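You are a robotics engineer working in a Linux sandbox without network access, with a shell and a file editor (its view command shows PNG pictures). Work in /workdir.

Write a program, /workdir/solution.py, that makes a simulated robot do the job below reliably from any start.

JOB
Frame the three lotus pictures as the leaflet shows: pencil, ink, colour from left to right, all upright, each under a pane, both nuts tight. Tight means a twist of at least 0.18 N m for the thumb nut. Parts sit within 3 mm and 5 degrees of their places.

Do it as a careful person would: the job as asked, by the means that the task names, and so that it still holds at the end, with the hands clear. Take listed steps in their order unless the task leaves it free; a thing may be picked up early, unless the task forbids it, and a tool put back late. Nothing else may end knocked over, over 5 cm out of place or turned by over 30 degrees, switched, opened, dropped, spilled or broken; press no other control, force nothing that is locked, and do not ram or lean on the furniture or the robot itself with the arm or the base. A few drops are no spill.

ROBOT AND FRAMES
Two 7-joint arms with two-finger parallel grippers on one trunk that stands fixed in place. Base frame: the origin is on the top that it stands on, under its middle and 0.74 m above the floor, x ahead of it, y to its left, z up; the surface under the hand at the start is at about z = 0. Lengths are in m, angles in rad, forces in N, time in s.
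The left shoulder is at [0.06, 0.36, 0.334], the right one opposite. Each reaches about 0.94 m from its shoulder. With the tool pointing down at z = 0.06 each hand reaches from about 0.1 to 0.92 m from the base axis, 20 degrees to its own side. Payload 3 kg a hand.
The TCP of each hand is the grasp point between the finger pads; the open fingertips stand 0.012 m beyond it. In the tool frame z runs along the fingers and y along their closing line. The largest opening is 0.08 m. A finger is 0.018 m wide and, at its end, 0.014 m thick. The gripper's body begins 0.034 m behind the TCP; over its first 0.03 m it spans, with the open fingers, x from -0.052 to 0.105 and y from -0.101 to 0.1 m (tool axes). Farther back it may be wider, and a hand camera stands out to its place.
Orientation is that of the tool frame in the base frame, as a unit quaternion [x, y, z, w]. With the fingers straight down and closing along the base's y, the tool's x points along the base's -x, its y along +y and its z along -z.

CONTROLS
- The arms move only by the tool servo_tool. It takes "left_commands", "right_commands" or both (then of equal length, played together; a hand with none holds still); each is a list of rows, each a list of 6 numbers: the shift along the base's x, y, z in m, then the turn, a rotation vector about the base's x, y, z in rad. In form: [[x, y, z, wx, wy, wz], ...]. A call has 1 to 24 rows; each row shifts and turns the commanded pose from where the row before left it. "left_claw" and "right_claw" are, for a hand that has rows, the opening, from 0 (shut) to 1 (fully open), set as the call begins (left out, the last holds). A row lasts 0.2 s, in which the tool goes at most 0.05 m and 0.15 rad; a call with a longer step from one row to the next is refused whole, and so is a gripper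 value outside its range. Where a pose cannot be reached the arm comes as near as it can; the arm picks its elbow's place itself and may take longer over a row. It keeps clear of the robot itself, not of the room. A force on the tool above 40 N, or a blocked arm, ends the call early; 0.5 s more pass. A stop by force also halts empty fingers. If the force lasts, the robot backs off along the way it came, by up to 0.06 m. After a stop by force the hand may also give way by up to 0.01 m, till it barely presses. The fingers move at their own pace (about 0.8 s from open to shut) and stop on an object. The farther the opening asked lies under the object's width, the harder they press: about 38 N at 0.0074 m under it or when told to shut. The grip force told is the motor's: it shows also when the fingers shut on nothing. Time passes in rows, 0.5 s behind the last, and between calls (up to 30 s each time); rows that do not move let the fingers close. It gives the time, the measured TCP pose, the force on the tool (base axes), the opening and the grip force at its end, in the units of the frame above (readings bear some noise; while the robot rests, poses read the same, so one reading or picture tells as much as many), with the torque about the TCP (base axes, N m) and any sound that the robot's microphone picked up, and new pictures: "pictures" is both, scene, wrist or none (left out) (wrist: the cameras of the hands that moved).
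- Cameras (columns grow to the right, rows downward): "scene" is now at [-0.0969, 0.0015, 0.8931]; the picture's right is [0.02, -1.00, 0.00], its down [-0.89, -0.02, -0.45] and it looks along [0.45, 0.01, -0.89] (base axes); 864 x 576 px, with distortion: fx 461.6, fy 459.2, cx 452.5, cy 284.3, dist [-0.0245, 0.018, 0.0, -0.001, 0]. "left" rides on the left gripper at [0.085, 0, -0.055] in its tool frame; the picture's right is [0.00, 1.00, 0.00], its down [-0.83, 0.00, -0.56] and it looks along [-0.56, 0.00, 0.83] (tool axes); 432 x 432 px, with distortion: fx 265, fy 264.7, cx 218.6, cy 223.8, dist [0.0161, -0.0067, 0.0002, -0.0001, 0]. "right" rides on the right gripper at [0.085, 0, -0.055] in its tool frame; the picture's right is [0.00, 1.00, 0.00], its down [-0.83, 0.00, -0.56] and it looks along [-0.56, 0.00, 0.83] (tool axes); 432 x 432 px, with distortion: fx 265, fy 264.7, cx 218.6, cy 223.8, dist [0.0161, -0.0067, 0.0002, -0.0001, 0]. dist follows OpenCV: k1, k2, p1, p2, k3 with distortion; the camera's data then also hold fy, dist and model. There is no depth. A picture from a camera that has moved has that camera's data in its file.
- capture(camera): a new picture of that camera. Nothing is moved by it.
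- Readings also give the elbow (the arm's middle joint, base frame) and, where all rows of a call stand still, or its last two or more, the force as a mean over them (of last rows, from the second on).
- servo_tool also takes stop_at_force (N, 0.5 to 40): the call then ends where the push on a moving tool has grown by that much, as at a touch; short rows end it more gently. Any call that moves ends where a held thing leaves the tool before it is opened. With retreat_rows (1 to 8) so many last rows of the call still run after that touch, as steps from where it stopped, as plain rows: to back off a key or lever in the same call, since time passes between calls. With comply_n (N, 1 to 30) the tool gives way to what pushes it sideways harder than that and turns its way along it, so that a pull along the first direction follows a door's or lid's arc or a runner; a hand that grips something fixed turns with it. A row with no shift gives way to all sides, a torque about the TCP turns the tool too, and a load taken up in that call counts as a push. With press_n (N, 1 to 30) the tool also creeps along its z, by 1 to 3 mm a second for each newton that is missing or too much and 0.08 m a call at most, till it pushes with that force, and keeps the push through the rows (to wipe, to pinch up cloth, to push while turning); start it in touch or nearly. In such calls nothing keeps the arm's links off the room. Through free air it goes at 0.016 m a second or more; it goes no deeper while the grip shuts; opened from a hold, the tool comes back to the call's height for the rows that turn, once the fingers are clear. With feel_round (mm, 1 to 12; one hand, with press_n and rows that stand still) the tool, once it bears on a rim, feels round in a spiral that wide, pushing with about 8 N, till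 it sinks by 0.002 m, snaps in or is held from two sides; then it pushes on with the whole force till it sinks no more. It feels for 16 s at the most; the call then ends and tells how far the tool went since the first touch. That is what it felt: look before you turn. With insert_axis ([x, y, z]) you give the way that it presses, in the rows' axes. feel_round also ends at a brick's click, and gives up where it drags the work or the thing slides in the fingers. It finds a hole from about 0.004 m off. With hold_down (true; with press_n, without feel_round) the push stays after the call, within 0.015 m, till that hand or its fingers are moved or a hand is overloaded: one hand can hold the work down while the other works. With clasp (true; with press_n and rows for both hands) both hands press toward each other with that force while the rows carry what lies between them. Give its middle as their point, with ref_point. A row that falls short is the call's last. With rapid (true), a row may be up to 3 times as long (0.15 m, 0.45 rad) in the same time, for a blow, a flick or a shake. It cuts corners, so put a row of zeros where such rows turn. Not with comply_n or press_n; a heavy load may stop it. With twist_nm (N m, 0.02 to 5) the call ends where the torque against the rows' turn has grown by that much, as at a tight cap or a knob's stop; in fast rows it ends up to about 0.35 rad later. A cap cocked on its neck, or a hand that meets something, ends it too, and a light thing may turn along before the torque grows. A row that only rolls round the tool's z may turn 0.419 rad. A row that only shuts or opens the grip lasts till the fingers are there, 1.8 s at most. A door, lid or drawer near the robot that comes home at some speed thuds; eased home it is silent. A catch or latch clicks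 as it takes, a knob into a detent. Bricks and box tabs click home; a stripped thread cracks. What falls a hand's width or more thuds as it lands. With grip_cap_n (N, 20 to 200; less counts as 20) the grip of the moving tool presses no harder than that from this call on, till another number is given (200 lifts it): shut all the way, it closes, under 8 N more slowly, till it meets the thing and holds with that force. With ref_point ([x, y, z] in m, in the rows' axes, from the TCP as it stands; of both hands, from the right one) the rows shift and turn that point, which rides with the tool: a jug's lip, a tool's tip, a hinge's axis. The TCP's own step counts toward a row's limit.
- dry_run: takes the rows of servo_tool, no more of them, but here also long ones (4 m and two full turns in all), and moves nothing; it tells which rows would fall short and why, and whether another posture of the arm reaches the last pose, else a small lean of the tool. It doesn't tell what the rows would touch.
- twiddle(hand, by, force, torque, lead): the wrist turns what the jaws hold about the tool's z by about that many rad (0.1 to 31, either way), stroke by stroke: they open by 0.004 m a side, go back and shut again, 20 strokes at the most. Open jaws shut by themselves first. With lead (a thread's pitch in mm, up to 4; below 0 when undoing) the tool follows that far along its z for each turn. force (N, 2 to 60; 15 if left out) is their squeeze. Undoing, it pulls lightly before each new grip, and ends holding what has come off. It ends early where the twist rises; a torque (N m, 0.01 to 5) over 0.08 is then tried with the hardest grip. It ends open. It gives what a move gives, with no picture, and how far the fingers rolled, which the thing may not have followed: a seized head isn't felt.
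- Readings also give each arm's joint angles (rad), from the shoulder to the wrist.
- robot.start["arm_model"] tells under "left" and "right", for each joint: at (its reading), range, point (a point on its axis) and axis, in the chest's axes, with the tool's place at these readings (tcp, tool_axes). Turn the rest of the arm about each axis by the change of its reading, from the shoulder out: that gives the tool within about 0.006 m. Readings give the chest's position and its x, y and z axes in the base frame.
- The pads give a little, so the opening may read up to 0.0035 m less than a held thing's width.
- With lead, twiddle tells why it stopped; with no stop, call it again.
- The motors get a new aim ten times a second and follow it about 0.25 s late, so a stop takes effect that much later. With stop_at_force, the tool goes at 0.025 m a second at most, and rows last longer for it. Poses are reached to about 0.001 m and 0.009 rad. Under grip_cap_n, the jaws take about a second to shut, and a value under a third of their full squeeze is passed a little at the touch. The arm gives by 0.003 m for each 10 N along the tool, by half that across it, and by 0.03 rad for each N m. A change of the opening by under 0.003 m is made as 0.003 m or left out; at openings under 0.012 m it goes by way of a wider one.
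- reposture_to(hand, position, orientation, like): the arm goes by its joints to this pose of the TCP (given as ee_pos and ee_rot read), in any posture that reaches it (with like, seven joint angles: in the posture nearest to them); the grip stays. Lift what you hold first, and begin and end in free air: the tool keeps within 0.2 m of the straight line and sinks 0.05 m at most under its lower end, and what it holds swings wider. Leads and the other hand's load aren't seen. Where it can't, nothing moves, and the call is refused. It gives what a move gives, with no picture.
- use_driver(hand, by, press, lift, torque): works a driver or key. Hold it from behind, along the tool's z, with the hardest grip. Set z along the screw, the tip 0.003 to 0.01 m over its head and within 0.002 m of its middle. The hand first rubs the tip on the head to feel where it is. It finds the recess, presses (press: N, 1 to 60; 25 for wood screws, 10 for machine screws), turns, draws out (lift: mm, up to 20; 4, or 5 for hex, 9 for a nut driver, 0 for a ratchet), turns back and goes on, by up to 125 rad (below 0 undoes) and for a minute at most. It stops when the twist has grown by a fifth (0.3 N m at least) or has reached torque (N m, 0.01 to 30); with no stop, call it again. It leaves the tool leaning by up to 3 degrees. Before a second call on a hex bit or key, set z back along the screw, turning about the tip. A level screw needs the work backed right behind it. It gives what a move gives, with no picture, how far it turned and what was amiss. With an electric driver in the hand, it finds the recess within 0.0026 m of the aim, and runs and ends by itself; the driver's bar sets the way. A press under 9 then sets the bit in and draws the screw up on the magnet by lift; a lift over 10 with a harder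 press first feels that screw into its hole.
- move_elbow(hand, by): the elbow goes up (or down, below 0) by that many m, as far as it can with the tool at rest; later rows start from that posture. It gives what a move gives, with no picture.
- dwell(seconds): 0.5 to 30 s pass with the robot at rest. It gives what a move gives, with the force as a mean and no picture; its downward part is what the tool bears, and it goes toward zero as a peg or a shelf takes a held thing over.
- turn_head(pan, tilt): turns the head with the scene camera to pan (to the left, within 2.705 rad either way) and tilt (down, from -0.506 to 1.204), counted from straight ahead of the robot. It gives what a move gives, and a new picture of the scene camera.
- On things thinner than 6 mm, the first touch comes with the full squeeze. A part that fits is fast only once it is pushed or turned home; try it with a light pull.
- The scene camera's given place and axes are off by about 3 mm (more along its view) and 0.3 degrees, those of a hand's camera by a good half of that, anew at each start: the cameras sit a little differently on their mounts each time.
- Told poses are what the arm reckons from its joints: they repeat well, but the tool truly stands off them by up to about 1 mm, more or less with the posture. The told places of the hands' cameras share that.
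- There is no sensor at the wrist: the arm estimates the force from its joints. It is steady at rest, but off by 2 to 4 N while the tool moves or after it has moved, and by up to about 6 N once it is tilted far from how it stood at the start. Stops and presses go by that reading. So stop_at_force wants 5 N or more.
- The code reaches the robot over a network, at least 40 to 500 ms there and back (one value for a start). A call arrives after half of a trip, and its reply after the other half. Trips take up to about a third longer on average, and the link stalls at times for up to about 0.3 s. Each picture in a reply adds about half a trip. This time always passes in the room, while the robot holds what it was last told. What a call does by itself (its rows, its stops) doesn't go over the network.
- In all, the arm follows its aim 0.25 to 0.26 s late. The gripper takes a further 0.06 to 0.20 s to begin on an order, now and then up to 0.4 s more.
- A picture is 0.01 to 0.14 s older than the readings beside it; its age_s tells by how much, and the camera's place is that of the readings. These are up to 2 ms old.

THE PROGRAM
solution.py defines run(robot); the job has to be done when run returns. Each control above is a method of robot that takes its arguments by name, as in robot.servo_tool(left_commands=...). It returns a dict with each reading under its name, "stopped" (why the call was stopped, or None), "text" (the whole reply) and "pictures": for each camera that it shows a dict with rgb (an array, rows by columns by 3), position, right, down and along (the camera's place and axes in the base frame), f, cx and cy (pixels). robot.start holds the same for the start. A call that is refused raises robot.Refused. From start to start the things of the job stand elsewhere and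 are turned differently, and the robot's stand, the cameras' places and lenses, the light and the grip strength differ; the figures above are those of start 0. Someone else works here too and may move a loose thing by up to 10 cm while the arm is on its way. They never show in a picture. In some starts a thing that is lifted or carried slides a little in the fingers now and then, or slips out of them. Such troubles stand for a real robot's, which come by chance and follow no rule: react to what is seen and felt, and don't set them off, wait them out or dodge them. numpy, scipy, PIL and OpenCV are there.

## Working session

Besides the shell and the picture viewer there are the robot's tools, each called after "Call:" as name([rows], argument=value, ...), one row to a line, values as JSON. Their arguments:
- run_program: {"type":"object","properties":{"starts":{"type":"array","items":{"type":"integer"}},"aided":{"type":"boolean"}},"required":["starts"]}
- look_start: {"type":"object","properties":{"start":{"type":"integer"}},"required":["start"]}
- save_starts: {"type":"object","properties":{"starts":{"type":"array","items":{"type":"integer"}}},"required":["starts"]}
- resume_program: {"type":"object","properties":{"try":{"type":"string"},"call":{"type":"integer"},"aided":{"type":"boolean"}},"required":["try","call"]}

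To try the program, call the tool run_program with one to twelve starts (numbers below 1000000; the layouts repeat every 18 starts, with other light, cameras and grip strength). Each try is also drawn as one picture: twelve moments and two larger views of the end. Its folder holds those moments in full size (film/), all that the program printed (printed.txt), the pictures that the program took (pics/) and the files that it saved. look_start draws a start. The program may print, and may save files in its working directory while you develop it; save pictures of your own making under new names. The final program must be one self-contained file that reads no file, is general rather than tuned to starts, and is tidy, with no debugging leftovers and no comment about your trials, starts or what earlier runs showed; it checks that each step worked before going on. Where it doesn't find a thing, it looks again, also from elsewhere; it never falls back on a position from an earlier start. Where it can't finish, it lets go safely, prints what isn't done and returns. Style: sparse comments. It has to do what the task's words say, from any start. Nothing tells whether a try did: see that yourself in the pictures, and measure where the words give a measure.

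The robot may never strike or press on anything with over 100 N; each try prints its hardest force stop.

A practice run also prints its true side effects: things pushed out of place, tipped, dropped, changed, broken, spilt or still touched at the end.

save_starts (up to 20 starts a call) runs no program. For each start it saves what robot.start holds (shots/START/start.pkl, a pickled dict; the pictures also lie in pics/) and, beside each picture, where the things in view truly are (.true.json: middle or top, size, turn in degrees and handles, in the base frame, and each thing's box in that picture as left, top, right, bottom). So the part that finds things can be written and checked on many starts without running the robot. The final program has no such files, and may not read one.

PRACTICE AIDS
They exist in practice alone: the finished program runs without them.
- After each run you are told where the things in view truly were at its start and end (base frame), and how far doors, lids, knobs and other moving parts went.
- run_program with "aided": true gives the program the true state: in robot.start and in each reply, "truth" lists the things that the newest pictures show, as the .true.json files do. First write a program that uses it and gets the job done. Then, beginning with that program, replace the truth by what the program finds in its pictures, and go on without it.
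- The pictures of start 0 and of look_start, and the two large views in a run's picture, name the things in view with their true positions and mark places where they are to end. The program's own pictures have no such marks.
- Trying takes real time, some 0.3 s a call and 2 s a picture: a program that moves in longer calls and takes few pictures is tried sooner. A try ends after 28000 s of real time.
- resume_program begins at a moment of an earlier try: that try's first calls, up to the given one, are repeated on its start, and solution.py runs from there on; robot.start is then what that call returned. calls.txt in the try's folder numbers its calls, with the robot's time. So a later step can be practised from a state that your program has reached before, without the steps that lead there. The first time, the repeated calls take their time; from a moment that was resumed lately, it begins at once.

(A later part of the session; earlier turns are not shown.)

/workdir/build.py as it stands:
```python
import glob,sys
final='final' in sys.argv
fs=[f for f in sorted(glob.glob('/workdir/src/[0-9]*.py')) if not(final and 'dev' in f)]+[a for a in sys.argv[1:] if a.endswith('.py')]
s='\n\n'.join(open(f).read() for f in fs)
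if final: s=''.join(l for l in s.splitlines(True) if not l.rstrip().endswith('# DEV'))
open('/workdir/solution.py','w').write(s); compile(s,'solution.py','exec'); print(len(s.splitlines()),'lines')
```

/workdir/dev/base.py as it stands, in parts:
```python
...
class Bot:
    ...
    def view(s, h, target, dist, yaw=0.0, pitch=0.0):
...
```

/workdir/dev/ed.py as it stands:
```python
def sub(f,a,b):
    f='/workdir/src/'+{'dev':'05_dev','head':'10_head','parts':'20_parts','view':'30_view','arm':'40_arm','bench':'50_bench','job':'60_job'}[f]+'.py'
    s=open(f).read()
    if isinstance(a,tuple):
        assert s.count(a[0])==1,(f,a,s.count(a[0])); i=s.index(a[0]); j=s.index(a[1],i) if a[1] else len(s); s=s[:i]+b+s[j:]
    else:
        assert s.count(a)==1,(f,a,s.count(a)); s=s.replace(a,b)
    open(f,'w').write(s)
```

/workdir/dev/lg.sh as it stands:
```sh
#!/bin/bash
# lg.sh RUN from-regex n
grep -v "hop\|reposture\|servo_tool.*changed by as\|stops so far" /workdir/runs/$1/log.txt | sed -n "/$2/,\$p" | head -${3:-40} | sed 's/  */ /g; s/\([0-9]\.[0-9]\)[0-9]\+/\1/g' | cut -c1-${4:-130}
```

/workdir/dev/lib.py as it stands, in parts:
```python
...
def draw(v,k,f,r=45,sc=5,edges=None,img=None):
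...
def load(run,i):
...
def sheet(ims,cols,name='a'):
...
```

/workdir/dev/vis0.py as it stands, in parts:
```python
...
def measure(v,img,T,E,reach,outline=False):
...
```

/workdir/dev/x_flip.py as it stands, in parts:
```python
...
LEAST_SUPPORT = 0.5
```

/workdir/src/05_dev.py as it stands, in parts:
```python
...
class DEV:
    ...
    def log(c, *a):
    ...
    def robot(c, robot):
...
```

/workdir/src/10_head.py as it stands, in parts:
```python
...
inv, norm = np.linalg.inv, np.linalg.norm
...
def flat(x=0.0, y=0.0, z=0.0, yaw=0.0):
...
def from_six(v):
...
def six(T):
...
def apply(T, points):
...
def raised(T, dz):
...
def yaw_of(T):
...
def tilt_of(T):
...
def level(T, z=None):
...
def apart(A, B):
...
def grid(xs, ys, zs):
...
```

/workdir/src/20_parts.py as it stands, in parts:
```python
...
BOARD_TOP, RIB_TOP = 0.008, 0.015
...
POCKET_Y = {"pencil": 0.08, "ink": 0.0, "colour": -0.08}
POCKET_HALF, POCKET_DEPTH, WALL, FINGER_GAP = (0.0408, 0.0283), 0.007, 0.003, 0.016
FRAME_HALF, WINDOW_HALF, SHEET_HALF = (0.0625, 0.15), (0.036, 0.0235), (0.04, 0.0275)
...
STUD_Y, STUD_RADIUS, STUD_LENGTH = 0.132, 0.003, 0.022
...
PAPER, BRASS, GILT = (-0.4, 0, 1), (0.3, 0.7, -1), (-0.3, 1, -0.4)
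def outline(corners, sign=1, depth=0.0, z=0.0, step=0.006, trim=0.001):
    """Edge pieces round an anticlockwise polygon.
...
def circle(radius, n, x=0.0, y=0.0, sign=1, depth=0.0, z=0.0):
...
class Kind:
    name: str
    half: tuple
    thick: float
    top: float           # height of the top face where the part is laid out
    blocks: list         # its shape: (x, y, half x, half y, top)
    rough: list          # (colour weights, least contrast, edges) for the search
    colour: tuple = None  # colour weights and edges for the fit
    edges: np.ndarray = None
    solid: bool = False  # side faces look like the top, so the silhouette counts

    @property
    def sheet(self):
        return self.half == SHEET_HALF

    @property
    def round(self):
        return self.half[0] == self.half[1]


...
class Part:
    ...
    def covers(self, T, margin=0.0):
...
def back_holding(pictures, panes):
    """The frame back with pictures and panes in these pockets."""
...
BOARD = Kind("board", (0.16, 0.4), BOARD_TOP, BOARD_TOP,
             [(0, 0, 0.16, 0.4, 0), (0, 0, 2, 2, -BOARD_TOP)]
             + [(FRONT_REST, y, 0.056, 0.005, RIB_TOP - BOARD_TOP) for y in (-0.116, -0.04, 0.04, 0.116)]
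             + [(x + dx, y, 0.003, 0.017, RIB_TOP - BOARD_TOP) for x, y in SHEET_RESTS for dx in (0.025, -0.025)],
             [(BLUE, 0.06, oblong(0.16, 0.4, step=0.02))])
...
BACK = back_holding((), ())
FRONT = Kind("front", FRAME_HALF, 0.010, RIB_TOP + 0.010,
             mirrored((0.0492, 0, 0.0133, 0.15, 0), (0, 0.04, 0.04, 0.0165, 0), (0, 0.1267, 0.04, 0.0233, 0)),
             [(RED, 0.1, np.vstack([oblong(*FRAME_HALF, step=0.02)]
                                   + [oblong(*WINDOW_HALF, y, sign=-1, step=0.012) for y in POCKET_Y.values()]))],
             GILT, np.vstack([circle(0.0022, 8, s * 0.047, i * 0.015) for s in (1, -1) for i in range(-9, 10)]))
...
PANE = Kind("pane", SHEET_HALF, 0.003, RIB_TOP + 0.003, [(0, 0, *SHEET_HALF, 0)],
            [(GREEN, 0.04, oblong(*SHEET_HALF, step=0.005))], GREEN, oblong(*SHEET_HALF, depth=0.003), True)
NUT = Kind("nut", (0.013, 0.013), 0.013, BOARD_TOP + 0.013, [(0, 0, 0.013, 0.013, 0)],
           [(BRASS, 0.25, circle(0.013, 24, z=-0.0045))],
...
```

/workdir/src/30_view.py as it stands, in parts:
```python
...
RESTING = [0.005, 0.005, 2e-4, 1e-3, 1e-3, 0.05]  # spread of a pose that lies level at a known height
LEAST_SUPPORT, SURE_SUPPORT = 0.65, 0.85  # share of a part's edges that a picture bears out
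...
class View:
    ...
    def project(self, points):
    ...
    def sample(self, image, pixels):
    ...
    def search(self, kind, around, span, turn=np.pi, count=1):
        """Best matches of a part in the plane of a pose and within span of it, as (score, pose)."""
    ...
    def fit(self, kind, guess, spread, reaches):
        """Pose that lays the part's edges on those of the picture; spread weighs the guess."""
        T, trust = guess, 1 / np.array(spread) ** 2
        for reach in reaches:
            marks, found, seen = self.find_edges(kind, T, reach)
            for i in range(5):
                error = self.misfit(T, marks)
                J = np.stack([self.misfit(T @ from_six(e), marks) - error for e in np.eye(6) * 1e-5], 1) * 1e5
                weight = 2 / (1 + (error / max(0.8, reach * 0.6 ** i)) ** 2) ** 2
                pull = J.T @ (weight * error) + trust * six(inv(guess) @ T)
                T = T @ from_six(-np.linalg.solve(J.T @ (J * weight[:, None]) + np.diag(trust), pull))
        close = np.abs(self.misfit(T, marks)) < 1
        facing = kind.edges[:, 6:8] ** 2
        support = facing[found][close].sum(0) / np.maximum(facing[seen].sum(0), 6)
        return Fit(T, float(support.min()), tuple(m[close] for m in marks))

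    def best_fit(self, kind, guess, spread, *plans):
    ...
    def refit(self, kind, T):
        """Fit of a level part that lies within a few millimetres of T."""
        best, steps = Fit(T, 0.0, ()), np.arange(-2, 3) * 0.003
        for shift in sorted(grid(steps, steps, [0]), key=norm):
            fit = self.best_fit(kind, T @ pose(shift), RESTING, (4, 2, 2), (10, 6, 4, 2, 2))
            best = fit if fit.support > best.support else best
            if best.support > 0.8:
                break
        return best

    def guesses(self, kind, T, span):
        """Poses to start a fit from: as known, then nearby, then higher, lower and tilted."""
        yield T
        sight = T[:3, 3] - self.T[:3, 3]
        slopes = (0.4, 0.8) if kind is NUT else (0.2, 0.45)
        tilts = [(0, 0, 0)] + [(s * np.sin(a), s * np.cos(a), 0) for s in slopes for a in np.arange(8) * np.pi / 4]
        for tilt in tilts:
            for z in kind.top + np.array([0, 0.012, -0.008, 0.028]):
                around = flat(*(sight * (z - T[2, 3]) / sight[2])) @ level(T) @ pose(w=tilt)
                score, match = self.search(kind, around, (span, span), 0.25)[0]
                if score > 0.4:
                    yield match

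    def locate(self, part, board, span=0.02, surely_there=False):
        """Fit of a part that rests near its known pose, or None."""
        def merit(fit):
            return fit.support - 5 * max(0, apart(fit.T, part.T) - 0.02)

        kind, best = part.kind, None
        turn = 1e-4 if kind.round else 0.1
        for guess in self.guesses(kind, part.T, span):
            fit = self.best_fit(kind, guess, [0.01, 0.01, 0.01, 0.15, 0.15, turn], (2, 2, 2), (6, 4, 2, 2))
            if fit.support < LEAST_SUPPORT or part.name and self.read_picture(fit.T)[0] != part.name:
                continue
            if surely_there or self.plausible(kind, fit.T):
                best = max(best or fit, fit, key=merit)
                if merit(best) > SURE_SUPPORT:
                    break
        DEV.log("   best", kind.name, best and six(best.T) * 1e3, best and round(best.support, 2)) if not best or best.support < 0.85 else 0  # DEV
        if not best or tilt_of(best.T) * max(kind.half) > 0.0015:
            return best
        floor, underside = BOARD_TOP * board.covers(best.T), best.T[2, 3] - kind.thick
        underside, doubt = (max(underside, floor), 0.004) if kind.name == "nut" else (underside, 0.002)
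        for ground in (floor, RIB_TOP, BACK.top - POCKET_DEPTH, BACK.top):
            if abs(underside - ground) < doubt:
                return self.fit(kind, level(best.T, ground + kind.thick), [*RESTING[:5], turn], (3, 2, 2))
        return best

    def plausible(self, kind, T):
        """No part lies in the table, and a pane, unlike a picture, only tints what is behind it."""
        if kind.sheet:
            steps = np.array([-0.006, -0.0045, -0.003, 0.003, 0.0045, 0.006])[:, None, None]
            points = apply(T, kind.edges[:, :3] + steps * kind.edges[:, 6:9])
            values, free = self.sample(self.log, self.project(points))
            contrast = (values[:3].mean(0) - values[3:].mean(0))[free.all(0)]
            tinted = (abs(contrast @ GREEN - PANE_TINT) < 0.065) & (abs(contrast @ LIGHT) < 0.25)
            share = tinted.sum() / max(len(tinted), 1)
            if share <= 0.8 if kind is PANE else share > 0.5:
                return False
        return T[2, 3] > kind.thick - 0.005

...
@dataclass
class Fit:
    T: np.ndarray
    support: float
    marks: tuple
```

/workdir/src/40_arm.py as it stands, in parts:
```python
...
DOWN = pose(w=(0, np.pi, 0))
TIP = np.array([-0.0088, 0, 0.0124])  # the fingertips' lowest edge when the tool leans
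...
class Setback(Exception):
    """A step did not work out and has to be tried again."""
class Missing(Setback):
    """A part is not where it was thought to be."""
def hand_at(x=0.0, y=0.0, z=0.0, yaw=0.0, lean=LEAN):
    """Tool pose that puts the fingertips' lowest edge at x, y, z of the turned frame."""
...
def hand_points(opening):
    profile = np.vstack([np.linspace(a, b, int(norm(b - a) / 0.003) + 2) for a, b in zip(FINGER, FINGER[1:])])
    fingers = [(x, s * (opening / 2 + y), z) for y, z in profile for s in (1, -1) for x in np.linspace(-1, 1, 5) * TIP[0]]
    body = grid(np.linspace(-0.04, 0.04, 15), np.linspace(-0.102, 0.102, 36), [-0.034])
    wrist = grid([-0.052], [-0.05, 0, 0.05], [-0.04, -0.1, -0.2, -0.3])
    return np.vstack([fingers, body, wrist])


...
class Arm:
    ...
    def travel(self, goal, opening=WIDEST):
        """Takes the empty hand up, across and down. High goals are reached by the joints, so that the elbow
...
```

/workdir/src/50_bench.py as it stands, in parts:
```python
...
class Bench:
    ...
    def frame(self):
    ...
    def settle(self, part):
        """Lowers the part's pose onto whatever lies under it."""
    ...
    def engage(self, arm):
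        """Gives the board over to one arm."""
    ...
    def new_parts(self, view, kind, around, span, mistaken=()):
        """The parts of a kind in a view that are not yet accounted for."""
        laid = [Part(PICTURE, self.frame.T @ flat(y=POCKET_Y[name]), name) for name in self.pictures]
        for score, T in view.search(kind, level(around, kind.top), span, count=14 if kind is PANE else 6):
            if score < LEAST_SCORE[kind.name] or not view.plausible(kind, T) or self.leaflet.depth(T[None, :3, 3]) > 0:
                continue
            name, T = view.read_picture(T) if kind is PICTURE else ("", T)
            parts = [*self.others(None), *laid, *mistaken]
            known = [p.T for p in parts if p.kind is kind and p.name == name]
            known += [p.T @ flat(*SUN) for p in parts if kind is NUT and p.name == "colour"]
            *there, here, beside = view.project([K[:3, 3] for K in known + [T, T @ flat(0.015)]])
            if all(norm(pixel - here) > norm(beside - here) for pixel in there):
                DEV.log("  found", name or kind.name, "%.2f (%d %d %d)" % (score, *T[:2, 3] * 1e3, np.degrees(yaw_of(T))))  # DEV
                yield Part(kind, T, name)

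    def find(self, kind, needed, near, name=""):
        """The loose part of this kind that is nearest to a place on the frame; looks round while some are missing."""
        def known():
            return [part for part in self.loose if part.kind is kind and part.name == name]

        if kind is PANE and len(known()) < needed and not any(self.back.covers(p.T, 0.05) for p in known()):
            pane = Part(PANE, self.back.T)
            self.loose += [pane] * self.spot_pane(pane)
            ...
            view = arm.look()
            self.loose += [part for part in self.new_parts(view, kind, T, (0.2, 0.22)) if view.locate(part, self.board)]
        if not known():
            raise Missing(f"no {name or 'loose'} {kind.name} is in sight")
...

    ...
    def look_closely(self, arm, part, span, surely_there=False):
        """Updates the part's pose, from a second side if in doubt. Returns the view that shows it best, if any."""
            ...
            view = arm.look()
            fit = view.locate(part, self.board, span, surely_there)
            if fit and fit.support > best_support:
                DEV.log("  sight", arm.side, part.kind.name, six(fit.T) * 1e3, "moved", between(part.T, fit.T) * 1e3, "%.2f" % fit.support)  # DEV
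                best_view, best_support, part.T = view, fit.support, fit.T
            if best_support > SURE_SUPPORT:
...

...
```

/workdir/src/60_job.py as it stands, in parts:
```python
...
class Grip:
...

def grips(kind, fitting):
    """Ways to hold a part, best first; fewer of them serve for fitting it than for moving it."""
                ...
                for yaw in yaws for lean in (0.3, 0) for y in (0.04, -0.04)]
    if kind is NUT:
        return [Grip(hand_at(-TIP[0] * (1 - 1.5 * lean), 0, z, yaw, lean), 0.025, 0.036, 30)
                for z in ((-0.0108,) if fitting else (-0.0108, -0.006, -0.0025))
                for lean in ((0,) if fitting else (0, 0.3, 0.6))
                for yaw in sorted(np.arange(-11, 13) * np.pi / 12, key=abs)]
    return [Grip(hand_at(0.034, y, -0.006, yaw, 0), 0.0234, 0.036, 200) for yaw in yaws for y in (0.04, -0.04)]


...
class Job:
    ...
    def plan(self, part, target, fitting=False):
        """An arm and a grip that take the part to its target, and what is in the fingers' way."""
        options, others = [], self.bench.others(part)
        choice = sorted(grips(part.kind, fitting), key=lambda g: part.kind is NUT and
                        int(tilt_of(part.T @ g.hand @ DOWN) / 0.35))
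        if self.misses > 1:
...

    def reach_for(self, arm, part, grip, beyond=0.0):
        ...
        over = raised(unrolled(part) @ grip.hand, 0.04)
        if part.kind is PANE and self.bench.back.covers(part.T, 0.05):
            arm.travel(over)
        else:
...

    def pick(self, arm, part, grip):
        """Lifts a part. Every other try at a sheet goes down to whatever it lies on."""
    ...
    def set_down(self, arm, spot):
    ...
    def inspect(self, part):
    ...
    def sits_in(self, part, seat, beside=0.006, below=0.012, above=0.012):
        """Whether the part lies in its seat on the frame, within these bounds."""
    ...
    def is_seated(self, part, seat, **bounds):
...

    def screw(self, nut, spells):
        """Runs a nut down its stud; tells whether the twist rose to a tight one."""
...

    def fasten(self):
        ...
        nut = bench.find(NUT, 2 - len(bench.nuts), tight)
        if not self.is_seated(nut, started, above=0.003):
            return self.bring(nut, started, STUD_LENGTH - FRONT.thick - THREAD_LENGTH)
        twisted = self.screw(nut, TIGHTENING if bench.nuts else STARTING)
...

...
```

```bash
cd /workdir/dev && cat > t.py <<'E'
from ed import sub
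sub('parts',('NUT = Kind("nut"',None),'''NUT_HOLE = circle(STUD_RADIUS, 16, sign=-1)
NUT_PROFILE = [(-0.0045, -0.0125), (0.0045, -0.0125), (0.0045, -0.008), (0.0085, -0.008),
               (0.0085, 0.008), (0.0045, 0.008), (0.0045, 0.0125), (-0.0045, 0.0125)]
NUT = Kind("nut", (0.013, 0.013), 0.013, BOARD_TOP + 0.013, [(0, 0, 0.013, 0.013, 0)],
           [(BRASS, 0.25, circle(0.013, 24, z=-0.0045))],
           BRASS, np.vstack([circle(0.0127, 36, depth=0.009), NUT_HOLE]), True)
NUT_ON_HEAD = replace(NUT, edges=np.vstack([circle(0.0127, 36, depth=0.009, z=-0.004), NUT_HOLE]))
NUT_ON_RIM = Kind("nut", (0.0085, 0.0125), 0.025, BOARD_TOP + 0.025, [(0, 0, 0.0085, 0.0125, 0)],
                  [(GILT, 0.15, outline(NUT_PROFILE, z=-0.0125, step=0.003))],
                  GILT, outline(NUT_PROFILE, depth=0.015, z=-0.005, step=0.002), True)
''')
sub('view','''class Fit:
    T: np''','''class Fit:
    kind: Kind
    T: np''')
sub('view','return Fit(T, float(support','return Fit(kind, T, float(support')
sub('view','best, steps = Fit(T, 0.0, ())','best, steps = Fit(kind, T, 0.0, ())')
sub('view','slopes = (0.4, 0.8) if kind is NUT else','slopes = (0.4, 0.8) if kind.round else')
sub('view','if kind.name == "nut" else','if kind.nut else')
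sub('view','BACK.top - POCKET_DEPTH, BACK.top):','BACK.top - POCKET_DEPTH, BACK.top, BACK.top + FRONT.thick):')
sub('parts','''    @property
    def round(self):''','''    @property
    def nut(self):
        return self.name == "nut"

    @property
    def round(self):''')
sub('view','''    def plausible(self''','''    def locate_nut(self, T, board, span):
        """Fit of a nut near T, whichever way up it lies."""
        fit = self.locate(Part(NUT, T), board, span)
        if fit and self.shows_collar(fit.T):
            return self.locate(Part(NUT_ON_HEAD, fit.T), board)
        if fit and fit.support > SURE_SUPPORT:
            return fit
        starts = [self.search(NUT_ON_RIM, flat(*T[:2, 3], NUT_ON_RIM.top + z, yaw), (span, span))[0]
                  for z in (0, 0.025) for yaw in (0, np.pi)]
        lying = self.locate(Part(NUT_ON_RIM, max(starts, key=lambda start: start[0])[1]), board, 0.004)
        return lying if lying and lying.support > (fit.support if fit else 0) else fit

    def shows_collar(self, T):
        """Whether the nut at T has its collar on top, which shades the face round it."""
        rings = [circle(radius, 36)[:, :3] for radius in (0.0067, 0.0091)]
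        (inner, outer), _ = self.sample(self.log.mean(2), self.project(apply(T, rings)))
        return np.median(inner - outer) > 0.06

    def plausible(self''')
sub('arm','''    return np.vstack([fingers, body, wrist])''','''    camera = grid([0.105], [-0.025, 0, 0.025], [-0.04])
    return np.vstack([fingers, body, wrist, camera])''')
sub('bench','if p.kind is kind and p.name == name]','if (p.kind.name, p.name) == (kind.name, name)]')
sub('bench','if part.kind is kind and part.name == name]','if (part.kind.name, part.name) == (kind.name, name)]')
sub('bench','''            self.loose += [part for part in self.new_parts(view, kind, T, (0.2, 0.22)) if view.locate(part, self.board)]
''','''            for part in self.new_parts(view, kind, T, (0.2, 0.22)):
                if view.locate(part, self.board) or self.board.covers(part.T) and self.look_closely(arm, part, 0.02):
                    self.loose.append(part)
''')
sub('bench','''            fit = view.locate(part, self.board, span, surely_there)
            if fit and''','''            if part.kind.nut:
                fit = view.locate_nut(part.T, self.board, span)
            else:
                fit = view.locate(part, self.board, span, surely_there)
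            if fit and''')
sub('bench','best_view, best_support, part.T = view, fit.support, fit.T','best_view, best_support, part.kind, part.T = view, fit.support, fit.kind, fit.T')
sub('job','''    if kind is NUT:
        return [Grip(hand_at(-TIP[0] * (1 - 1.5 * lean), 0, z, yaw, lean), 0.025, 0.036, 30)
                for z in ((-0.0108,) if fitting else (-0.0108, -0.006, -0.0025))
                for lean in ((0,) if fitting else (0, 0.3, 0.6))
                for yaw in sorted(np.arange(-11, 13) * np.pi / 12, key=abs)]
''','''    if kind.nut:
        return [Grip(hand, 0.025, 0.036, 30) for hand in hands_on_nut(kind, fitting)]
''')
sub('job','''def grips(kind''','''def hands_on_nut(kind, fitting):
    yaws = sorted(np.arange(-11, 13) * np.pi / 12, key=abs)
    if kind is NUT_ON_RIM:
        return [hand_at(x - TIP[0], 0, z, lean=0) for z in (-0.018, -0.015) for x in (0.002, -0.002, 0.006, -0.005)]
    if kind is NUT_ON_HEAD:
        return [hand_at(0.012, 0, z, yaw, -0.3) for z in (-0.007, -0.004) for yaw in yaws]
    return [hand_at(-TIP[0] * (1 - 1.5 * lean), 0, z, yaw, lean)
            for z in (-0.0108, -0.006, -0.0025)[:1 if fitting else 3]
            for lean in (0, 0.3, 0.6)[:1 if fitting else 3] for yaw in yaws]


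def grips(kind''')
sub('job','''key=lambda g: part.kind is NUT and
                        int(tilt_of(part.T @ g.hand @ DOWN) / 0.35))''','''
                        key=lambda grip: part.kind.nut and tilt_of(part.T @ grip.hand @ DOWN) // 0.35)''')
sub('job','fitting), \n','fitting),\n')
sub('job','''        if part.kind is PANE and self.bench.back.covers(part.T, 0.05):
            arm.travel(over)''','''        if part.kind in (NUT_ON_HEAD, NUT_ON_RIM) or part.kind is PANE and self.bench.back.covers(part.T, 0.05):
            arm.travel(over)''')
sub('job','''    def screw(self''','''    def turn_over(self, nut):
        """Gives a tumbled nut a quarter turn and sets it on the frame's edge, where the leaning hand has room."""
        arm, grip, _ = self.plan(nut, nut.T)
        if not arm:
            raise Missing("the nut is out of reach")
        self.pick(self.bench.engage(arm), nut, grip)
        edge = level(self.bench.front.T) @ flat(0.04, 0.04 * arm.sign)
        self.set_down(arm, edge @ hand_at(z=0.002, lean=1.12) @ arm.hold)
        nut.T = raised(edge, NUT.thick)

    def screw(self''')
sub('job','''        if not self.is_seated(nut, started, above=0.003):
''','''        self.inspect(nut)
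        if nut.kind is not NUT:
            DEV.log("TURN", "rim" if nut.kind is NUT_ON_RIM else "head")  # DEV
            return self.turn_over(nut)
        if not self.sits_in(nut, started, above=0.003):
''')
E
python t.py; cat > t.py <<'E'
from lib import *
import re,os
DEV.log=lambda *a:None
B=Part(BOARD,flat(.35)); N={NUT:'up',NUT_ON_HEAD:'head',NUT_ON_RIM:'rim'}
P=[(0.373,-0.409,0.015),(0.306,-0.098,0.049),(0.31,-0.103,0.044),(0.432,-0.062,0.015),(0.31,-0.102,0.049),(0.312,-0.102,0.044)]
ims=[]
for run,i,p in [('046_start49',19+2*i,p) for i,p in enumerate(P)]+[('043_start57',i,(.313,-.113,.02)) for i in (60,61,70,71,80,81)]:
    v=load(run,i); t=time.time(); f=v.locate_nut(flat(*p)@flat(0.004,0.003,0.006),B,0.045)
    print(i,p,f and (N[f.kind],six(f.T)*1e3,round(f.support,2)),'%.1fs'%(time.time()-t))
    if f and f.kind is NUT_ON_RIM: ims.append(draw(v,f.kind,f,30,4))
sheet(ims,4)
import collections; c=collections.Counter()
for d in sorted(glob.glob('/workdir/runs/04[13]_start*')):
    for l in open(d+'/log.txt'):
        m=re.match(r'\[\d+ v(\d+) .*sight \w+ nut \[(.*?)\]',l)
        if m:
            v=load(os.path.basename(d),int(m.group(1))); T=from_six(np.array(m.group(2).split(),float)/1e3)
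            s=T[:3,3]-v.T[:3,3]
            if np.arccos(-s[2]/norm(s))<0.3:
                f=v.locate_nut(T@flat(0.002,0.001),B,0.045); c[f and N[f.kind]]+=1
                if not f or f.kind is not NUT or f.support<0.8: print(d[14:],m.group(1),six(T)[:3]*1e3,f and (N[f.kind],round(f.support,2)))
print(c)
E
python t.py
```

```text
19 (0.373, -0.409, 0.015) ('up', array([ 373.81, -408.65,   13.03,    0.  ,    0.02,   -0.02]), 0.98) 0.0s
21 (0.306, -0.098, 0.049) ('rim', array([  313.64,   -98.01,    29.87,  -328.03,    59.15, -3114.5 ]), 0.88) 1.5s
23 (0.31, -0.103, 0.044) ('head', array([ 309.85, -102.75,   50.01,    0.  ,    0.01,   -0.57]), 0.85) 0.1s
25 (0.432, -0.062, 0.015) ('head', array([432.45, -62.12,  20.97,   0.01,  -0.02,   0.16]), 0.94) 0.1s
27 (0.31, -0.102, 0.049) None 2.6s
29 (0.312, -0.102, 0.044) ('up', array([ 312.13, -102.  ,   50.  ,    0.01,   -0.01,    0.07]), 0.98) 0.0s
60 (0.313, -0.113, 0.02) ('rim', array([ 315.48, -113.02,   33.  ,    0.03,   -0.  , 2994.87]), 0.62) 1.3s
61 (0.313, -0.113, 0.02) ('rim', array([ 315.43, -113.72,   33.  ,    0.04,   -0.05, 2959.46]), 0.95) 1.4s
70 (0.313, -0.113, 0.02) ('rim', array([ 315.58, -113.52,   32.99,    0.05,   -0.01, 2989.86]), 0.88) 1.4s
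71 (0.313, -0.113, 0.02) ('rim', array([ 315.41, -113.98,   33.  ,    0.08,   -0.05, 2955.5 ]), 0.75) 1.3s
80 (0.313, -0.113, 0.02) ('rim', array([ 315.58, -113.09,   32.99,    0.03,   -0.01, 2994.44]), 0.75) 1.3s
81 (0.313, -0.113, 0.02) ('rim', array([ 315.1 , -113.83,   33.  ,    0.07,   -0.05, 2963.61]), 0.88) 1.4s
041_start45 46 [308.87 343.07  12.96] ('up', 0.54)
041_start45 47 [308.71 342.49  12.98] ('up', 0.53)
Counter({'up': 257})
```

```bash
cd /workdir/dev && cat > t.py <<'E'
from lib import *
DEV.log=lambda *a:None
C=[('046_start49',21,(0.308,-0.098,0.062,np.pi)),('046_start49',27,(0.308,-0.102,0.062,0))]+[('043_start57',i,(.3155,-.113,.033,2.98)) for i in (60,61,70,71,80,81)]
ims=[]
for col in (GILT,BRASS,(0,1,-0.8),(-0.15,1,-0.7)):
    K=replace(NUT_ON_RIM,colour=col,rough=[(col,0.2,NUT_ON_RIM.rough[0][2])]); out=[]
    for run,i,p in C:
        v=load(run,i); T=flat(*p)
        s=[v.search(K,flat(*p[:3],yaw),(0.045,0.045))[0] for yaw in (0,np.pi)]; sc,M=max(s,key=lambda x:x[0])
        f=v.best_fit(K,M,[*RESTING[:5],0.1],(2,2,2),(4,2,2))
        out.append('%.2f/%.2f %.2f(%.0f,%.0f)'%(sc,min(x[0] for x in s),f.support,apart(f.T,T)*1e3,np.degrees(yaw_of(inv(T)@f.T))))
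        if col==(0,1,-0.8) and len(ims)<4: ims.append(draw(v,K,f,30,5))
    print(col,*out)
sheet(ims,4)
E
python t.py
```

```text
(-0.3, 1, -0.4) 0.82/0.72 0.50(2,1) 0.80/0.72 0.50(2,-0) 0.78/0.69 0.75(0,0) 0.77/0.70 0.95(1,-1) 0.76/0.70 0.88(1,0) 0.78/0.68 0.75(1,-1) 0.77/0.69 0.75(0,1) 0.78/0.69 0.88(1,-1)
(0.3, 0.7, -1) 0.85/0.79 0.38(1,1) 0.85/0.78 0.50(0,-1) 0.88/0.80 0.50(1,1) 0.87/0.81 0.50(0,-1) 0.87/0.79 0.50(0,0) 0.88/0.81 0.50(0,-1) 0.87/0.80 0.50(0,-0) 0.88/0.81 0.50(0,-1)
(0, 1, -0.8) 0.86/0.78 0.50(2,1) 0.84/0.78 0.50(1,-1) 0.86/0.79 0.50(1,1) 0.86/0.80 0.62(0,-1) 0.85/0.78 0.90(1,1) 0.87/0.79 0.50(0,-1) 0.86/0.79 0.50(0,0) 0.87/0.80 0.50(0,-1)
(-0.15, 1, -0.7) 0.84/0.76 0.50(2,1) 0.83/0.76 0.50(1,-1) 0.85/0.77 0.50(1,1) 0.85/0.78 0.50(0,-1) 0.83/0.77 0.95(0,-0) 0.86/0.77 0.50(0,-1) 0.84/0.77 0.50(0,0) 0.85/0.78 0.50(0,-1)
```

View /workdir/pics/a.png

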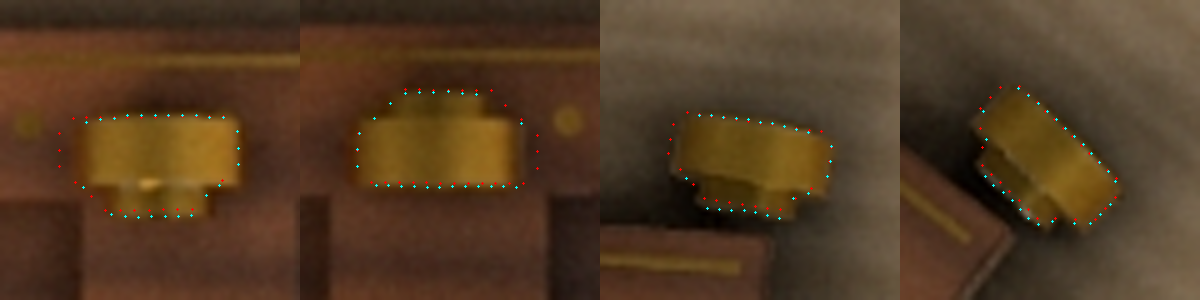

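```bash
cd /workdir/dev && cat > t.py <<'E'
from ed import sub
sub('parts',('NUT_PROFILE = ','NUT = Kind'),'''NUT_PROFILE = [(-0.0045, -0.012), (0.0045, -0.012), (0.0045, -0.0075), (0.0085, -0.0075),
               (0.0085, 0.0075), (0.0045, 0.0075), (0.0045, 0.012), (-0.0045, 0.012)]
''')
sub('parts',('                  [(GILT, 0.15, outline(NUT_PROFILE',None),'''                  [(BRASS, 0.2, outline(NUT_PROFILE, z=-0.0125, step=0.003))])
''')
sub('view',('        starts = [self.search(NUT_ON_RIM','    def shows_collar'),'''        score, T = max((self.search(NUT_ON_RIM, flat(*T[:2, 3], ground + NUT_ON_RIM.thick, yaw), (span, span))[0]
                        for ground in (BOARD_TOP, CLOSED_TOP) for yaw in (0, np.pi)), key=lambda match: match[0])
        return Fit(NUT_ON_RIM, T, score, ()) if score > 0.75 else fit

''')
sub('parts','PICTURE = Kind','CLOSED_TOP = BACK.top + FRONT.thick\nPICTURE = Kind')
sub('view','BACK.top, BACK.top + FRONT.thick):','BACK.top, CLOSED_TOP):')
sub('bench','return BACK.top + self.closed * FRONT.thick','return CLOSED_TOP if self.closed else BACK.top')
sub('job','''        arm, grip, _ = self.plan(nut, nut.T)
        if not arm:
            raise Missing("the nut is''','''        if nut.kind is NUT_ON_RIM:
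            self.bench.settle(nut)
            nut.T = level(nut.T)
        arm, grip, _ = self.plan(nut, nut.T)
        if not arm:
            raise Missing("the nut is''')
E
python t.py; cat > t.py <<'E'
from lib import *
import re,os
DEV.log=lambda *a:None
def rim(v,T): return max((v.search(NUT_ON_RIM, flat(*T[:2, 3], g + .025, yaw), (.045,.045))[0] for g in (BOARD_TOP, CLOSED_TOP) for yaw in (0, np.pi)), key=lambda m: m[0])
C=[('046_start49',21,(0.308,-0.098,0.062,np.pi)),('046_start49',27,(0.308,-0.102,0.062,0))]+[('043_start57',i,(.3155,-.113,.033,2.98)) for i in (60,61,70)]
rng=np.random.default_rng(0)
for run,i,p in C:
    v=load(run,i); T=flat(*p); o=[]
    for k in range(5):
        s,M=rim(v,T@flat(*rng.uniform(-.01,.01,2))); o.append('%.2f(%.0f,%.0f,%.0f)'%(s,apart(M,T)*1e3,(M[2,3]-T[2,3])*1e3,np.degrees(yaw_of(inv(T)@M))))
    print(i,*o)
S=[]
for d in sorted(glob.glob('/workdir/runs/0[34][3891]_start*')):
    for l in open(d+'/log.txt'):
        m=re.match(r'\[\d+ v(\d+) .*sight \w+ nut \[(.*?)\]',l)
        if m:
            v=load(os.path.basename(d),int(m.group(1))); T=from_six(np.array(m.group(2).split(),float)/1e3)
            s=T[:3,3]-v.T[:3,3]
            if np.arccos(-s[2]/norm(s))<0.3: S.append((rim(v,T)[0],tilt_of(T)))
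S=np.array(S); print(np.percentile(S[:,0],[50,90,100]),S[S[:,1]>.25].T)
E
python t.py; cd ..; dev/lg.sh 041_start45 "v46 " 14 150
```

```text
21 0.84(1,0,-0) 0.83(2,0,6) 0.85(0,0,-0) 0.85(1,0,-0) 0.85(1,0,-0)
27 0.84(0,0,-6) 0.83(1,0,-0) 0.83(3,-29,-0) 0.84(1,0,-0) 0.84(0,0,-0)
60 0.88(1,0,4) 0.89(0,0,-2) 0.88(1,0,-2) 0.88(1,0,-2) 0.89(0,0,-2)
61 0.86(1,0,4) 0.87(2,0,4) 0.87(0,0,-2) 0.88(2,0,-2) 0.87(0,0,-2)
70 0.87(1,0,-2) 0.88(1,0,-2) 0.88(2,0,-2) 0.88(2,0,-2) 0.88(2,0,-2)
[333 v46 484s] sight left nut [308.8 343.0 12.9 0.0 -0.0 55.7] moved [ 3.2 9.4 -8.0 0.0 -0.0 0.0] 0.8
[333 v46 484s] tight nut
[333 v46 484s] BRING nut None
[333 v46 484s] ASIDE nut
[335 v47 485s] sight left nut [308.7 342.4 12.9 -0.0 -0.0 55.7] moved [-0.1 -0.5 0.0 -0.0 0.0 -0.0] 0.9
[337 v48 487s] sight left nut [308.9 342.6 13. 0. -0.0 55.7] moved [0.2 0.1 0.0 0.0 0.0 0.0] 0.9
[339 v48 492s] at grip [ 0.0 -0.1 0.2] [ 0.1 0. 11.9 300. 0. ] 0.0 0.0
[340 v48 493s] shut 230 27.4
[350 v49 512s] sight left nut [413.6 -80.0 20.9 0. -0.0 55.8 ] moved [-0.6 -0.0 0.2 0. -0.0 0.0] 0.9
[350 v49 512s] BRING nut left
[352 v50 516s] sight left nut [413.3 -80.3 20.9 -0.0 0. 55.8 ] moved [-0.3 -0.2 0.0 -0.0 0.0 -0. ] 0.9
[354 v50 522s] at grip [-0.2 -0.6 0.1] [ -0. 0. 1.6 -0. -1047.2] 0.0 0.0
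[355 v50 523s] shut 250 27.2
[358 v51 527s] hold [-0.2 -0.7 0. -0. -0. 0. ] 1.0 34Traceback (most recent call last):
  File "/workdir/dev/t.py", line 14, in <module>
    for l in open(d+'/log.txt'):
             ~~~~^^^^^^^^^^^^^^
FileNotFoundError: [Errno 2] No such file or directory: '/workdir/runs/031_start14/log.txt'
```

```bash
cd /workdir/dev && sed -i "s#glob.glob('/workdir/runs/0\[34\]\[3891\]_start\*')#glob.glob('/workdir/runs/03[89]_start*')+glob.glob('/workdir/runs/04[03]_start*')#" t.py && python t.py | tail -3
```

```text
70 0.87(1,0,-2) 0.88(1,0,-2) 0.88(2,0,-2) 0.88(2,0,-2) 0.88(2,0,-2)
[0.74 0.76 0.77] [[0.77 0.76 0.67]
 [0.71 0.72 0.3 ]]
```

```bash
cd /workdir/dev && cat > t.py <<'E'
from ed import sub
sub('view','if score > 0.75 else fit','if score > 0.8 else fit')
sub('dev',"y = abs(apply(inv(c.job.bench.back.T), p)[:, 1]);","y = c.measure(apply(inv(c.job.bench.frame.T), p));")
sub('dev',"    ZONE = {};","    measure = staticmethod(lambda p: abs(p[:, 1])); OFF = 0.035\n    ZONE = {};")
sub('dev',"covers(arm.load.T, 0.035)","covers(arm.load.T, c.OFF)")
E
python t.py; cat > x_edge.py <<'E'
DEV.measure = staticmethod(lambda p: (abs(p[:, :2]) - FRAME_HALF).max(1)); DEV.OFF = 0.01
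DEV.ZONE = {'nut': (-0.003, 0.007)}; DEV.EACH = 8; DEV.MOST = 8
lifted = DEV.lifted
DEV.lifted = lambda arm: lifted(arm) if arm.load.kind is NUT else setattr(DEV, 'zone', None)
class Job(Job):
    def steps_left(self): return [s for s in super().steps_left() if 'picture' not in s[0]][:-1]
    def close(self):
        global LEAST_SUPPORT
        self.bench.back.kind = replace(back_holding(POCKET_Y, POCKET_Y), rough=BACK.rough); LEAST_SUPPORT = 0.45
        try: super().close()
        finally: LEAST_SUPPORT = 0.65
    def screw(self, nut, spells):
        DEV.log('ON STUD'); self.bench.loose.remove(nut); self.bench.nuts.append(self.studs_to_do.pop(0)); DEV.drops = 4; raise Setback('next')
MOST_TRIES = 45
def print(*a): DEV.log('PRINT', *a) if 'Setback' not in a[0] else 0
E
cd ..; python build.py dev/x_edge.py
```

```text
1468 lines
```

Call:
run_program(starts=[49,50,54], aided=true)

```text
start 49: the program crashed; ended at 5 s after 4 calls; force stops 0; side effects: none; picture: runs/047_start49/film.png
truly, at the start (base frame, m): frame back middle [0.266, -0.063, 0.029], turned -90.0 degrees; pencil picture middle [0.396, 0.152, 0.017], turned -90.0 degrees; acrylic pane middle [0.396, -0.278, 0.017], turned -90.0 degrees; ink picture middle [0.266, 0.257, 0.017], turned -90.0 degrees; acrylic pane middle [0.266, -0.383, 0.017], turned -90.0 degrees; colour picture middle [0.266, 0.152, 0.017], turned -90.0 degrees; acrylic pane middle [0.266, -0.278, 0.017], turned -90.0 degrees; frame front middle [0.431, -0.063, 0.02], turned -90.0 degrees; thumb nut middle [0.346, 0.336, 0.015], turned -167.0 degrees; thumb nut middle [0.373, -0.409, 0.015], turned 132.0 degrees; framing leaflet middle [0.631, 0.033, 0.133], turned -89.0 degrees; framing board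 middle [0.351, -0.063, 0.008], turned -90.0 degrees
truly, at the end (base frame, m): frame back middle [0.266, -0.063, 0.029], turned -90.0 degrees; pencil picture middle [0.396, 0.152, 0.017], turned -90.0 degrees; acrylic pane middle [0.396, -0.278, 0.017], turned -90.0 degrees; ink picture middle [0.266, 0.257, 0.017], turned -90.0 degrees; acrylic pane middle [0.266, -0.383, 0.017], turned -90.0 degrees; colour picture middle [0.266, 0.152, 0.017], turned -90.0 degrees; acrylic pane middle [0.266, -0.278, 0.017], turned -90.0 degrees; frame front middle [0.431, -0.063, 0.02], turned -90.0 degrees; thumb nut middle [0.346, 0.336, 0.015], turned -167.0 degrees; thumb nut middle [0.373, -0.409, 0.015], turned 132.0 degrees
Traceback (most recent call last):
  File "solution.py", line 1451, in run
    Job(robot).run()
    ~~~~~~~~~~~~~~^^
  File "solution.py", line 1433, in run
    self.bench.survey()
    ~~~~~~~~~~~~~~~~~^^
  File "solution.py", line 828, in survey
    arm.park()
    ~~~~~~~~^^
  File "solution.py", line 744, in park
    self.travel(rest)
    ~~~~~~~~~~~^^^^^^
  File "solution.py", line 693, in travel
    self.link("reposture_to", hand=self.side, position=goal[:3, 3].tolist(), like=self.posture(goal),
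    ~~~~~~~~~^^^^^^^^^^^^^^^^^^^^^^^^^^^^^^^^^^^^^^^^^^^^^^^^^^^^^^^^^^^^^^^^^^^^^^^^^^^^^^^^^^^^^^^^
  File "solution.py", line 591, in __call__
    DEV.note(control, arguments, reply)  # DEV
    ~~~~~~~~^^^^^^^^^^^^^^^^^^^^^^^^^^^
  File "solution.py", line 19, in note
    c.log('   ', control, h, np.array(r[h + '_ee_pos']) * 1e3, 'F', r[h + '_ft_force'], np.round(r[h + ('_joint angles' if control == 'reposture_to' else '_ft_torque')], 2), 'w', r[h + '_width'], (r.get('stopped') or '')[:150])
    ~~~~~^^^^^^^^^^^^^^^^^^^^^^^^^^^^^^^^^^^^^^^^^^^^^^^^^^^^^^^^^^^^^^^^^^^^^^^^^^^^^^^^^^^^^^^^^^^^^^^^^^^^^^^^^^^^^^^^^^^^^^^^^^^^^^^^^^^^^^^^^^^^^^^^^^^^^^^^^^^^^^^^^^^^^^^^^^^^^^^^^^^^^^^^^^^^^^^^^^^^^^^^^^^^^^^^^^^^^^^^^^
  File "solution.py", line 9, in log
    print('[%d v%d %.0fs]' % (c.calls, c.views, c.t), *a, file=c.out, flush=True)
    ~~~~~^^^^^^^^^^^^^^^^^^^^^^^^^^^^^^^^^^^^^^^^^^^^^^^^^^^^^^^^^^^^^^^^^^^^^^^^
TypeError: print() got an unexpected keyword argument 'file'

start 50: the program crashed; ended at 5 s after 4 calls; force stops 0; side effects: none; picture: runs/047_start50/film.png
truly, at the start (base frame, m): frame back middle [0.251, 0.076, 0.029], turned -90.0 degrees; pencil picture middle [0.382, 0.29, 0.017], turned -90.0 degrees; acrylic pane middle [0.38, -0.14, 0.017], turned -90.0 degrees; ink picture middle [0.253, 0.396, 0.017], turned -90.0 degrees; acrylic pane middle [0.25, -0.244, 0.017], turned -90.0 degrees; colour picture middle [0.252, 0.291, 0.017], turned -90.0 degrees; acrylic pane middle [0.25, -0.139, 0.017], turned -90.0 degrees; frame front middle [0.416, 0.075, 0.02], turned -90.0 degrees; thumb nut middle [0.339, 0.381, 0.015], turned -155.0 degrees; thumb nut middle [0.419, -0.199, 0.015], turned -176.0 degrees;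 framing leaflet middle [0.626, 0.111, 0.133], turned -88.0 degrees
truly, at the end (base frame, m): frame back middle [0.251, 0.076, 0.029], turned -90.0 degrees; pencil picture middle [0.382, 0.29, 0.017], turned -90.0 degrees; acrylic pane middle [0.38, -0.14, 0.017], turned -90.0 degrees; ink picture middle [0.253, 0.396, 0.017], turned -90.0 degrees; acrylic pane middle [0.25, -0.244, 0.017], turned -90.0 degrees; colour picture middle [0.252, 0.291, 0.017], turned -90.0 degrees; acrylic pane middle [0.25, -0.139, 0.017], turned -90.0 degrees; frame front middle [0.416, 0.075, 0.02], turned -90.0 degrees; thumb nut middle [0.339, 0.381, 0.015], turned -155.0 degrees; thumb nut middle [0.419, -0.199, 0.015], turned -176.0 degrees; framing leaflet middle [0.626, 0.111, 0.133], turned -88.0 degrees
Traceback (most recent call last):
  File "solution.py", line 1451, in run
    Job(robot).run()
    ~~~~~~~~~~~~~~^^
  File "solution.py", line 1433, in run
    self.bench.survey()
    ~~~~~~~~~~~~~~~~~^^
  File "solution.py", line 828, in survey
    arm.park()
    ~~~~~~~~^^
  File "solution.py", line 744, in park
    self.travel(rest)
    ~~~~~~~~~~~^^^^^^
  File "solution.py", line 693, in travel
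    self.link("reposture_to", hand=self.side, position=goal[:3, 3].tolist(), like=self.posture(goal),
    ~~~~~~~~~^^^^^^^^^^^^^^^^^^^^^^^^^^^^^^^^^^^^^^^^^^^^^^^^^^^^^^^^^^^^^^^^^^^^^^^^^^^^^^^^^^^^^^^^
  File "solution.py", line 591, in __call__
    DEV.note(control, arguments, reply)  # DEV
    ~~~~~~~~^^^^^^^^^^^^^^^^^^^^^^^^^^^
  File "solution.py", line 19, in note
    c.log('   ', control, h, np.array(r[h + '_ee_pos']) * 1e3, 'F', r[h + '_ft_force'], np.round(r[h + ('_joint angles' if control == 'reposture_to' else '_ft_torque')], 2), 'w', r[h + '_width'], (r.get('stopped') or '')[:150])
    ~~~~~^^^^^^^^^^^^^^^^^^^^^^^^^^^^^^^^^^^^^^^^^^^^^^^^^^^^^^^^^^^^^^^^^^^^^^^^^^^^^^^^^^^^^^^^^^^^^^^^^^^^^^^^^^^^^^^^^^^^^^^^^^^^^^^^^^^^^^^^^^^^^^^^^^^^^^^^^^^^^^^^^^^^^^^^^^^^^^^^^^^^^^^^^^^^^^^^^^^^^^^^^^^^^^^^^^^^^^^^^^
  File "solution.py", line 9, in log
    print('[%d v%d %.0fs]' % (c.calls, c.views, c.t), *a, file=c.out, flush=True)
    ~~~~~^^^^^^^^^^^^^^^^^^^^^^^^^^^^^^^^^^^^^^^^^^^^^^^^^^^^^^^^^^^^^^^^^^^^^^^^
TypeError: print() got an unexpected keyword argument 'file'

start 54: the program crashed; ended at 4 s after 4 calls; force stops 0; side effects: none; picture: runs/047_start54/film.png
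truly, at the start (base frame, m): frame back middle [0.27, 0.03, 0.029], turned -90.0 degrees; pencil picture middle [0.4, 0.245, 0.017], turned -90.0 degrees; acrylic pane middle [0.4, -0.184, 0.017], turned -91.0 degrees; ink picture middle [0.27, 0.35, 0.017], turned -90.0 degrees; acrylic pane middle [0.27, -0.29, 0.017], turned -90.0 degrees; colour picture middle [0.27, 0.245, 0.017], turned -90.0 degrees; acrylic pane middle [0.27, -0.185, 0.017], turned -90.0 degrees; frame front middle [0.434, -0.087, 0.022], turned -97.0 degrees; thumb nut middle [0.373, 0.429, 0.015], turned 157.0 degrees; thumb nut middle [0.321, -0.359, 0.015], turned 127.0 degrees; framing leaflet middle [0.625, 0.03, 0.133], turned -90.0 degrees; framing board middle [0.355, 0.03, 0.008], turned -90.0 degrees
truly, at the end (base frame, m): frame back middle [0.27, 0.03, 0.029], turned -90.0 degrees; pencil picture middle [0.4, 0.245, 0.017], turned -90.0 degrees; acrylic pane middle [0.4, -0.184, 0.017], turned -91.0 degrees; ink picture middle [0.27, 0.35, 0.017], turned -90.0 degrees; acrylic pane middle [0.27, -0.29, 0.017], turned -90.0 degrees; colour picture middle [0.27, 0.245, 0.017], turned -90.0 degrees; acrylic pane middle [0.27, -0.185, 0.017], turned -90.0 degrees; frame front middle [0.434, -0.087, 0.022], turned -97.0 degrees; thumb nut middle [0.373, 0.429, 0.015], turned 157.0 degrees; thumb nut middle [0.321, -0.359, 0.015], turned 127.0 degrees; framing leaflet middle [0.625, 0.03, 0.133], turned -90.0 degrees
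Traceback (most recent call last):
  File "solution.py", line 1451, in run
    Job(robot).run()
    ~~~~~~~~~~~~~~^^
  File "solution.py", line 1433, in run
    self.bench.survey()
    ~~~~~~~~~~~~~~~~~^^
  File "solution.py", line 828, in survey
    arm.park()
    ~~~~~~~~^^
  File "solution.py", line 744, in park
    self.travel(rest)
    ~~~~~~~~~~~^^^^^^
  File "solution.py", line 693, in travel
    self.link("reposture_to", hand=self.side, position=goal[:3, 3].tolist(), like=self.posture(goal),
    ~~~~~~~~~^^^^^^^^^^^^^^^^^^^^^^^^^^^^^^^^^^^^^^^^^^^^^^^^^^^^^^^^^^^^^^^^^^^^^^^^^^^^^^^^^^^^^^^^
  File "solution.py", line 591, in __call__
    DEV.note(control, arguments, reply)  # DEV
    ~~~~~~~~^^^^^^^^^^^^^^^^^^^^^^^^^^^
  File "solution.py", line 19, in note
    c.log('   ', control, h, np.array(r[h + '_ee_pos']) * 1e3, 'F', r[h + '_ft_force'], np.round(r[h + ('_joint angles' if control == 'reposture_to' else '_ft_torque')], 2), 'w', r[h + '_width'], (r.get('stopped') or '')[:150])
    ~~~~~^^^^^^^^^^^^^^^^^^^^^^^^^^^^^^^^^^^^^^^^^^^^^^^^^^^^^^^^^^^^^^^^^^^^^^^^^^^^^^^^^^^^^^^^^^^^^^^^^^^^^^^^^^^^^^^^^^^^^^^^^^^^^^^^^^^^^^^^^^^^^^^^^^^^^^^^^^^^^^^^^^^^^^^^^^^^^^^^^^^^^^^^^^^^^^^^^^^^^^^^^^^^^^^^^^^^^^^^^^
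  File "solution.py", line 9, in log
    print('[%d v%d %.0fs]' % (c.calls, c.views, c.t), *a, file=c.out, flush=True)
    ~~~~~^^^^^^^^^^^^^^^^^^^^^^^^^^^^^^^^^^^^^^^^^^^^^^^^^^^^^^^^^^^^^^^^^^^^^^^^
TypeError: print() got an unexpected keyword argument 'file'
```

```bash
cd /workdir && cat > dev/story.sh <<'E'
#!/bin/bash
for r in /workdir/runs/$1*; do echo "== $(basename $r)"; grep -h "DROPPED\|TURN\|ASIDE\|SETB\|ON STUD\|PRINT\|LEVER\|COAX\|LAID\|ELBOW" $r/log.txt | grep -v "SETBACK next" | sed 's/^\[\([0-9]*\) v\([0-9]*\)[^]]*\] SETBACK.*slipped.*/slip@\1/; s/^\[\([0-9]*\) v\([0-9]*\)[^]]*\] SETBACK the \(.\{0,60\}\).*/<\1v\2 \3>/; s/^\[[^]]*\] //; s/DROPPED.*//; s/\(LEVER\|ELBOW\).*/\1/' | tr '\n' ' ' | sed 's/  */ /g' | cut -c1-${2:-1200}; echo; done
E
chmod +x dev/story.sh; dev/story.sh 047
```

```text
== 047_start49

== 047_start50

== 047_start54
```

```bash
cd /workdir && sed -i '/^def print/d' dev/x_edge.py && cat >> dev/x_edge.py <<'E'
def run(robot):
    import contextlib, io, traceback
    DEV.robot(robot); out = io.StringIO()
    try:
        with contextlib.redirect_stdout(out): Job(robot).run()
    except Exception: print(traceback.format_exc()[-500:])
    print(out.getvalue().splitlines()[-1:])
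E
python build.py dev/x_edge.py
```

```text
1474 lines
```

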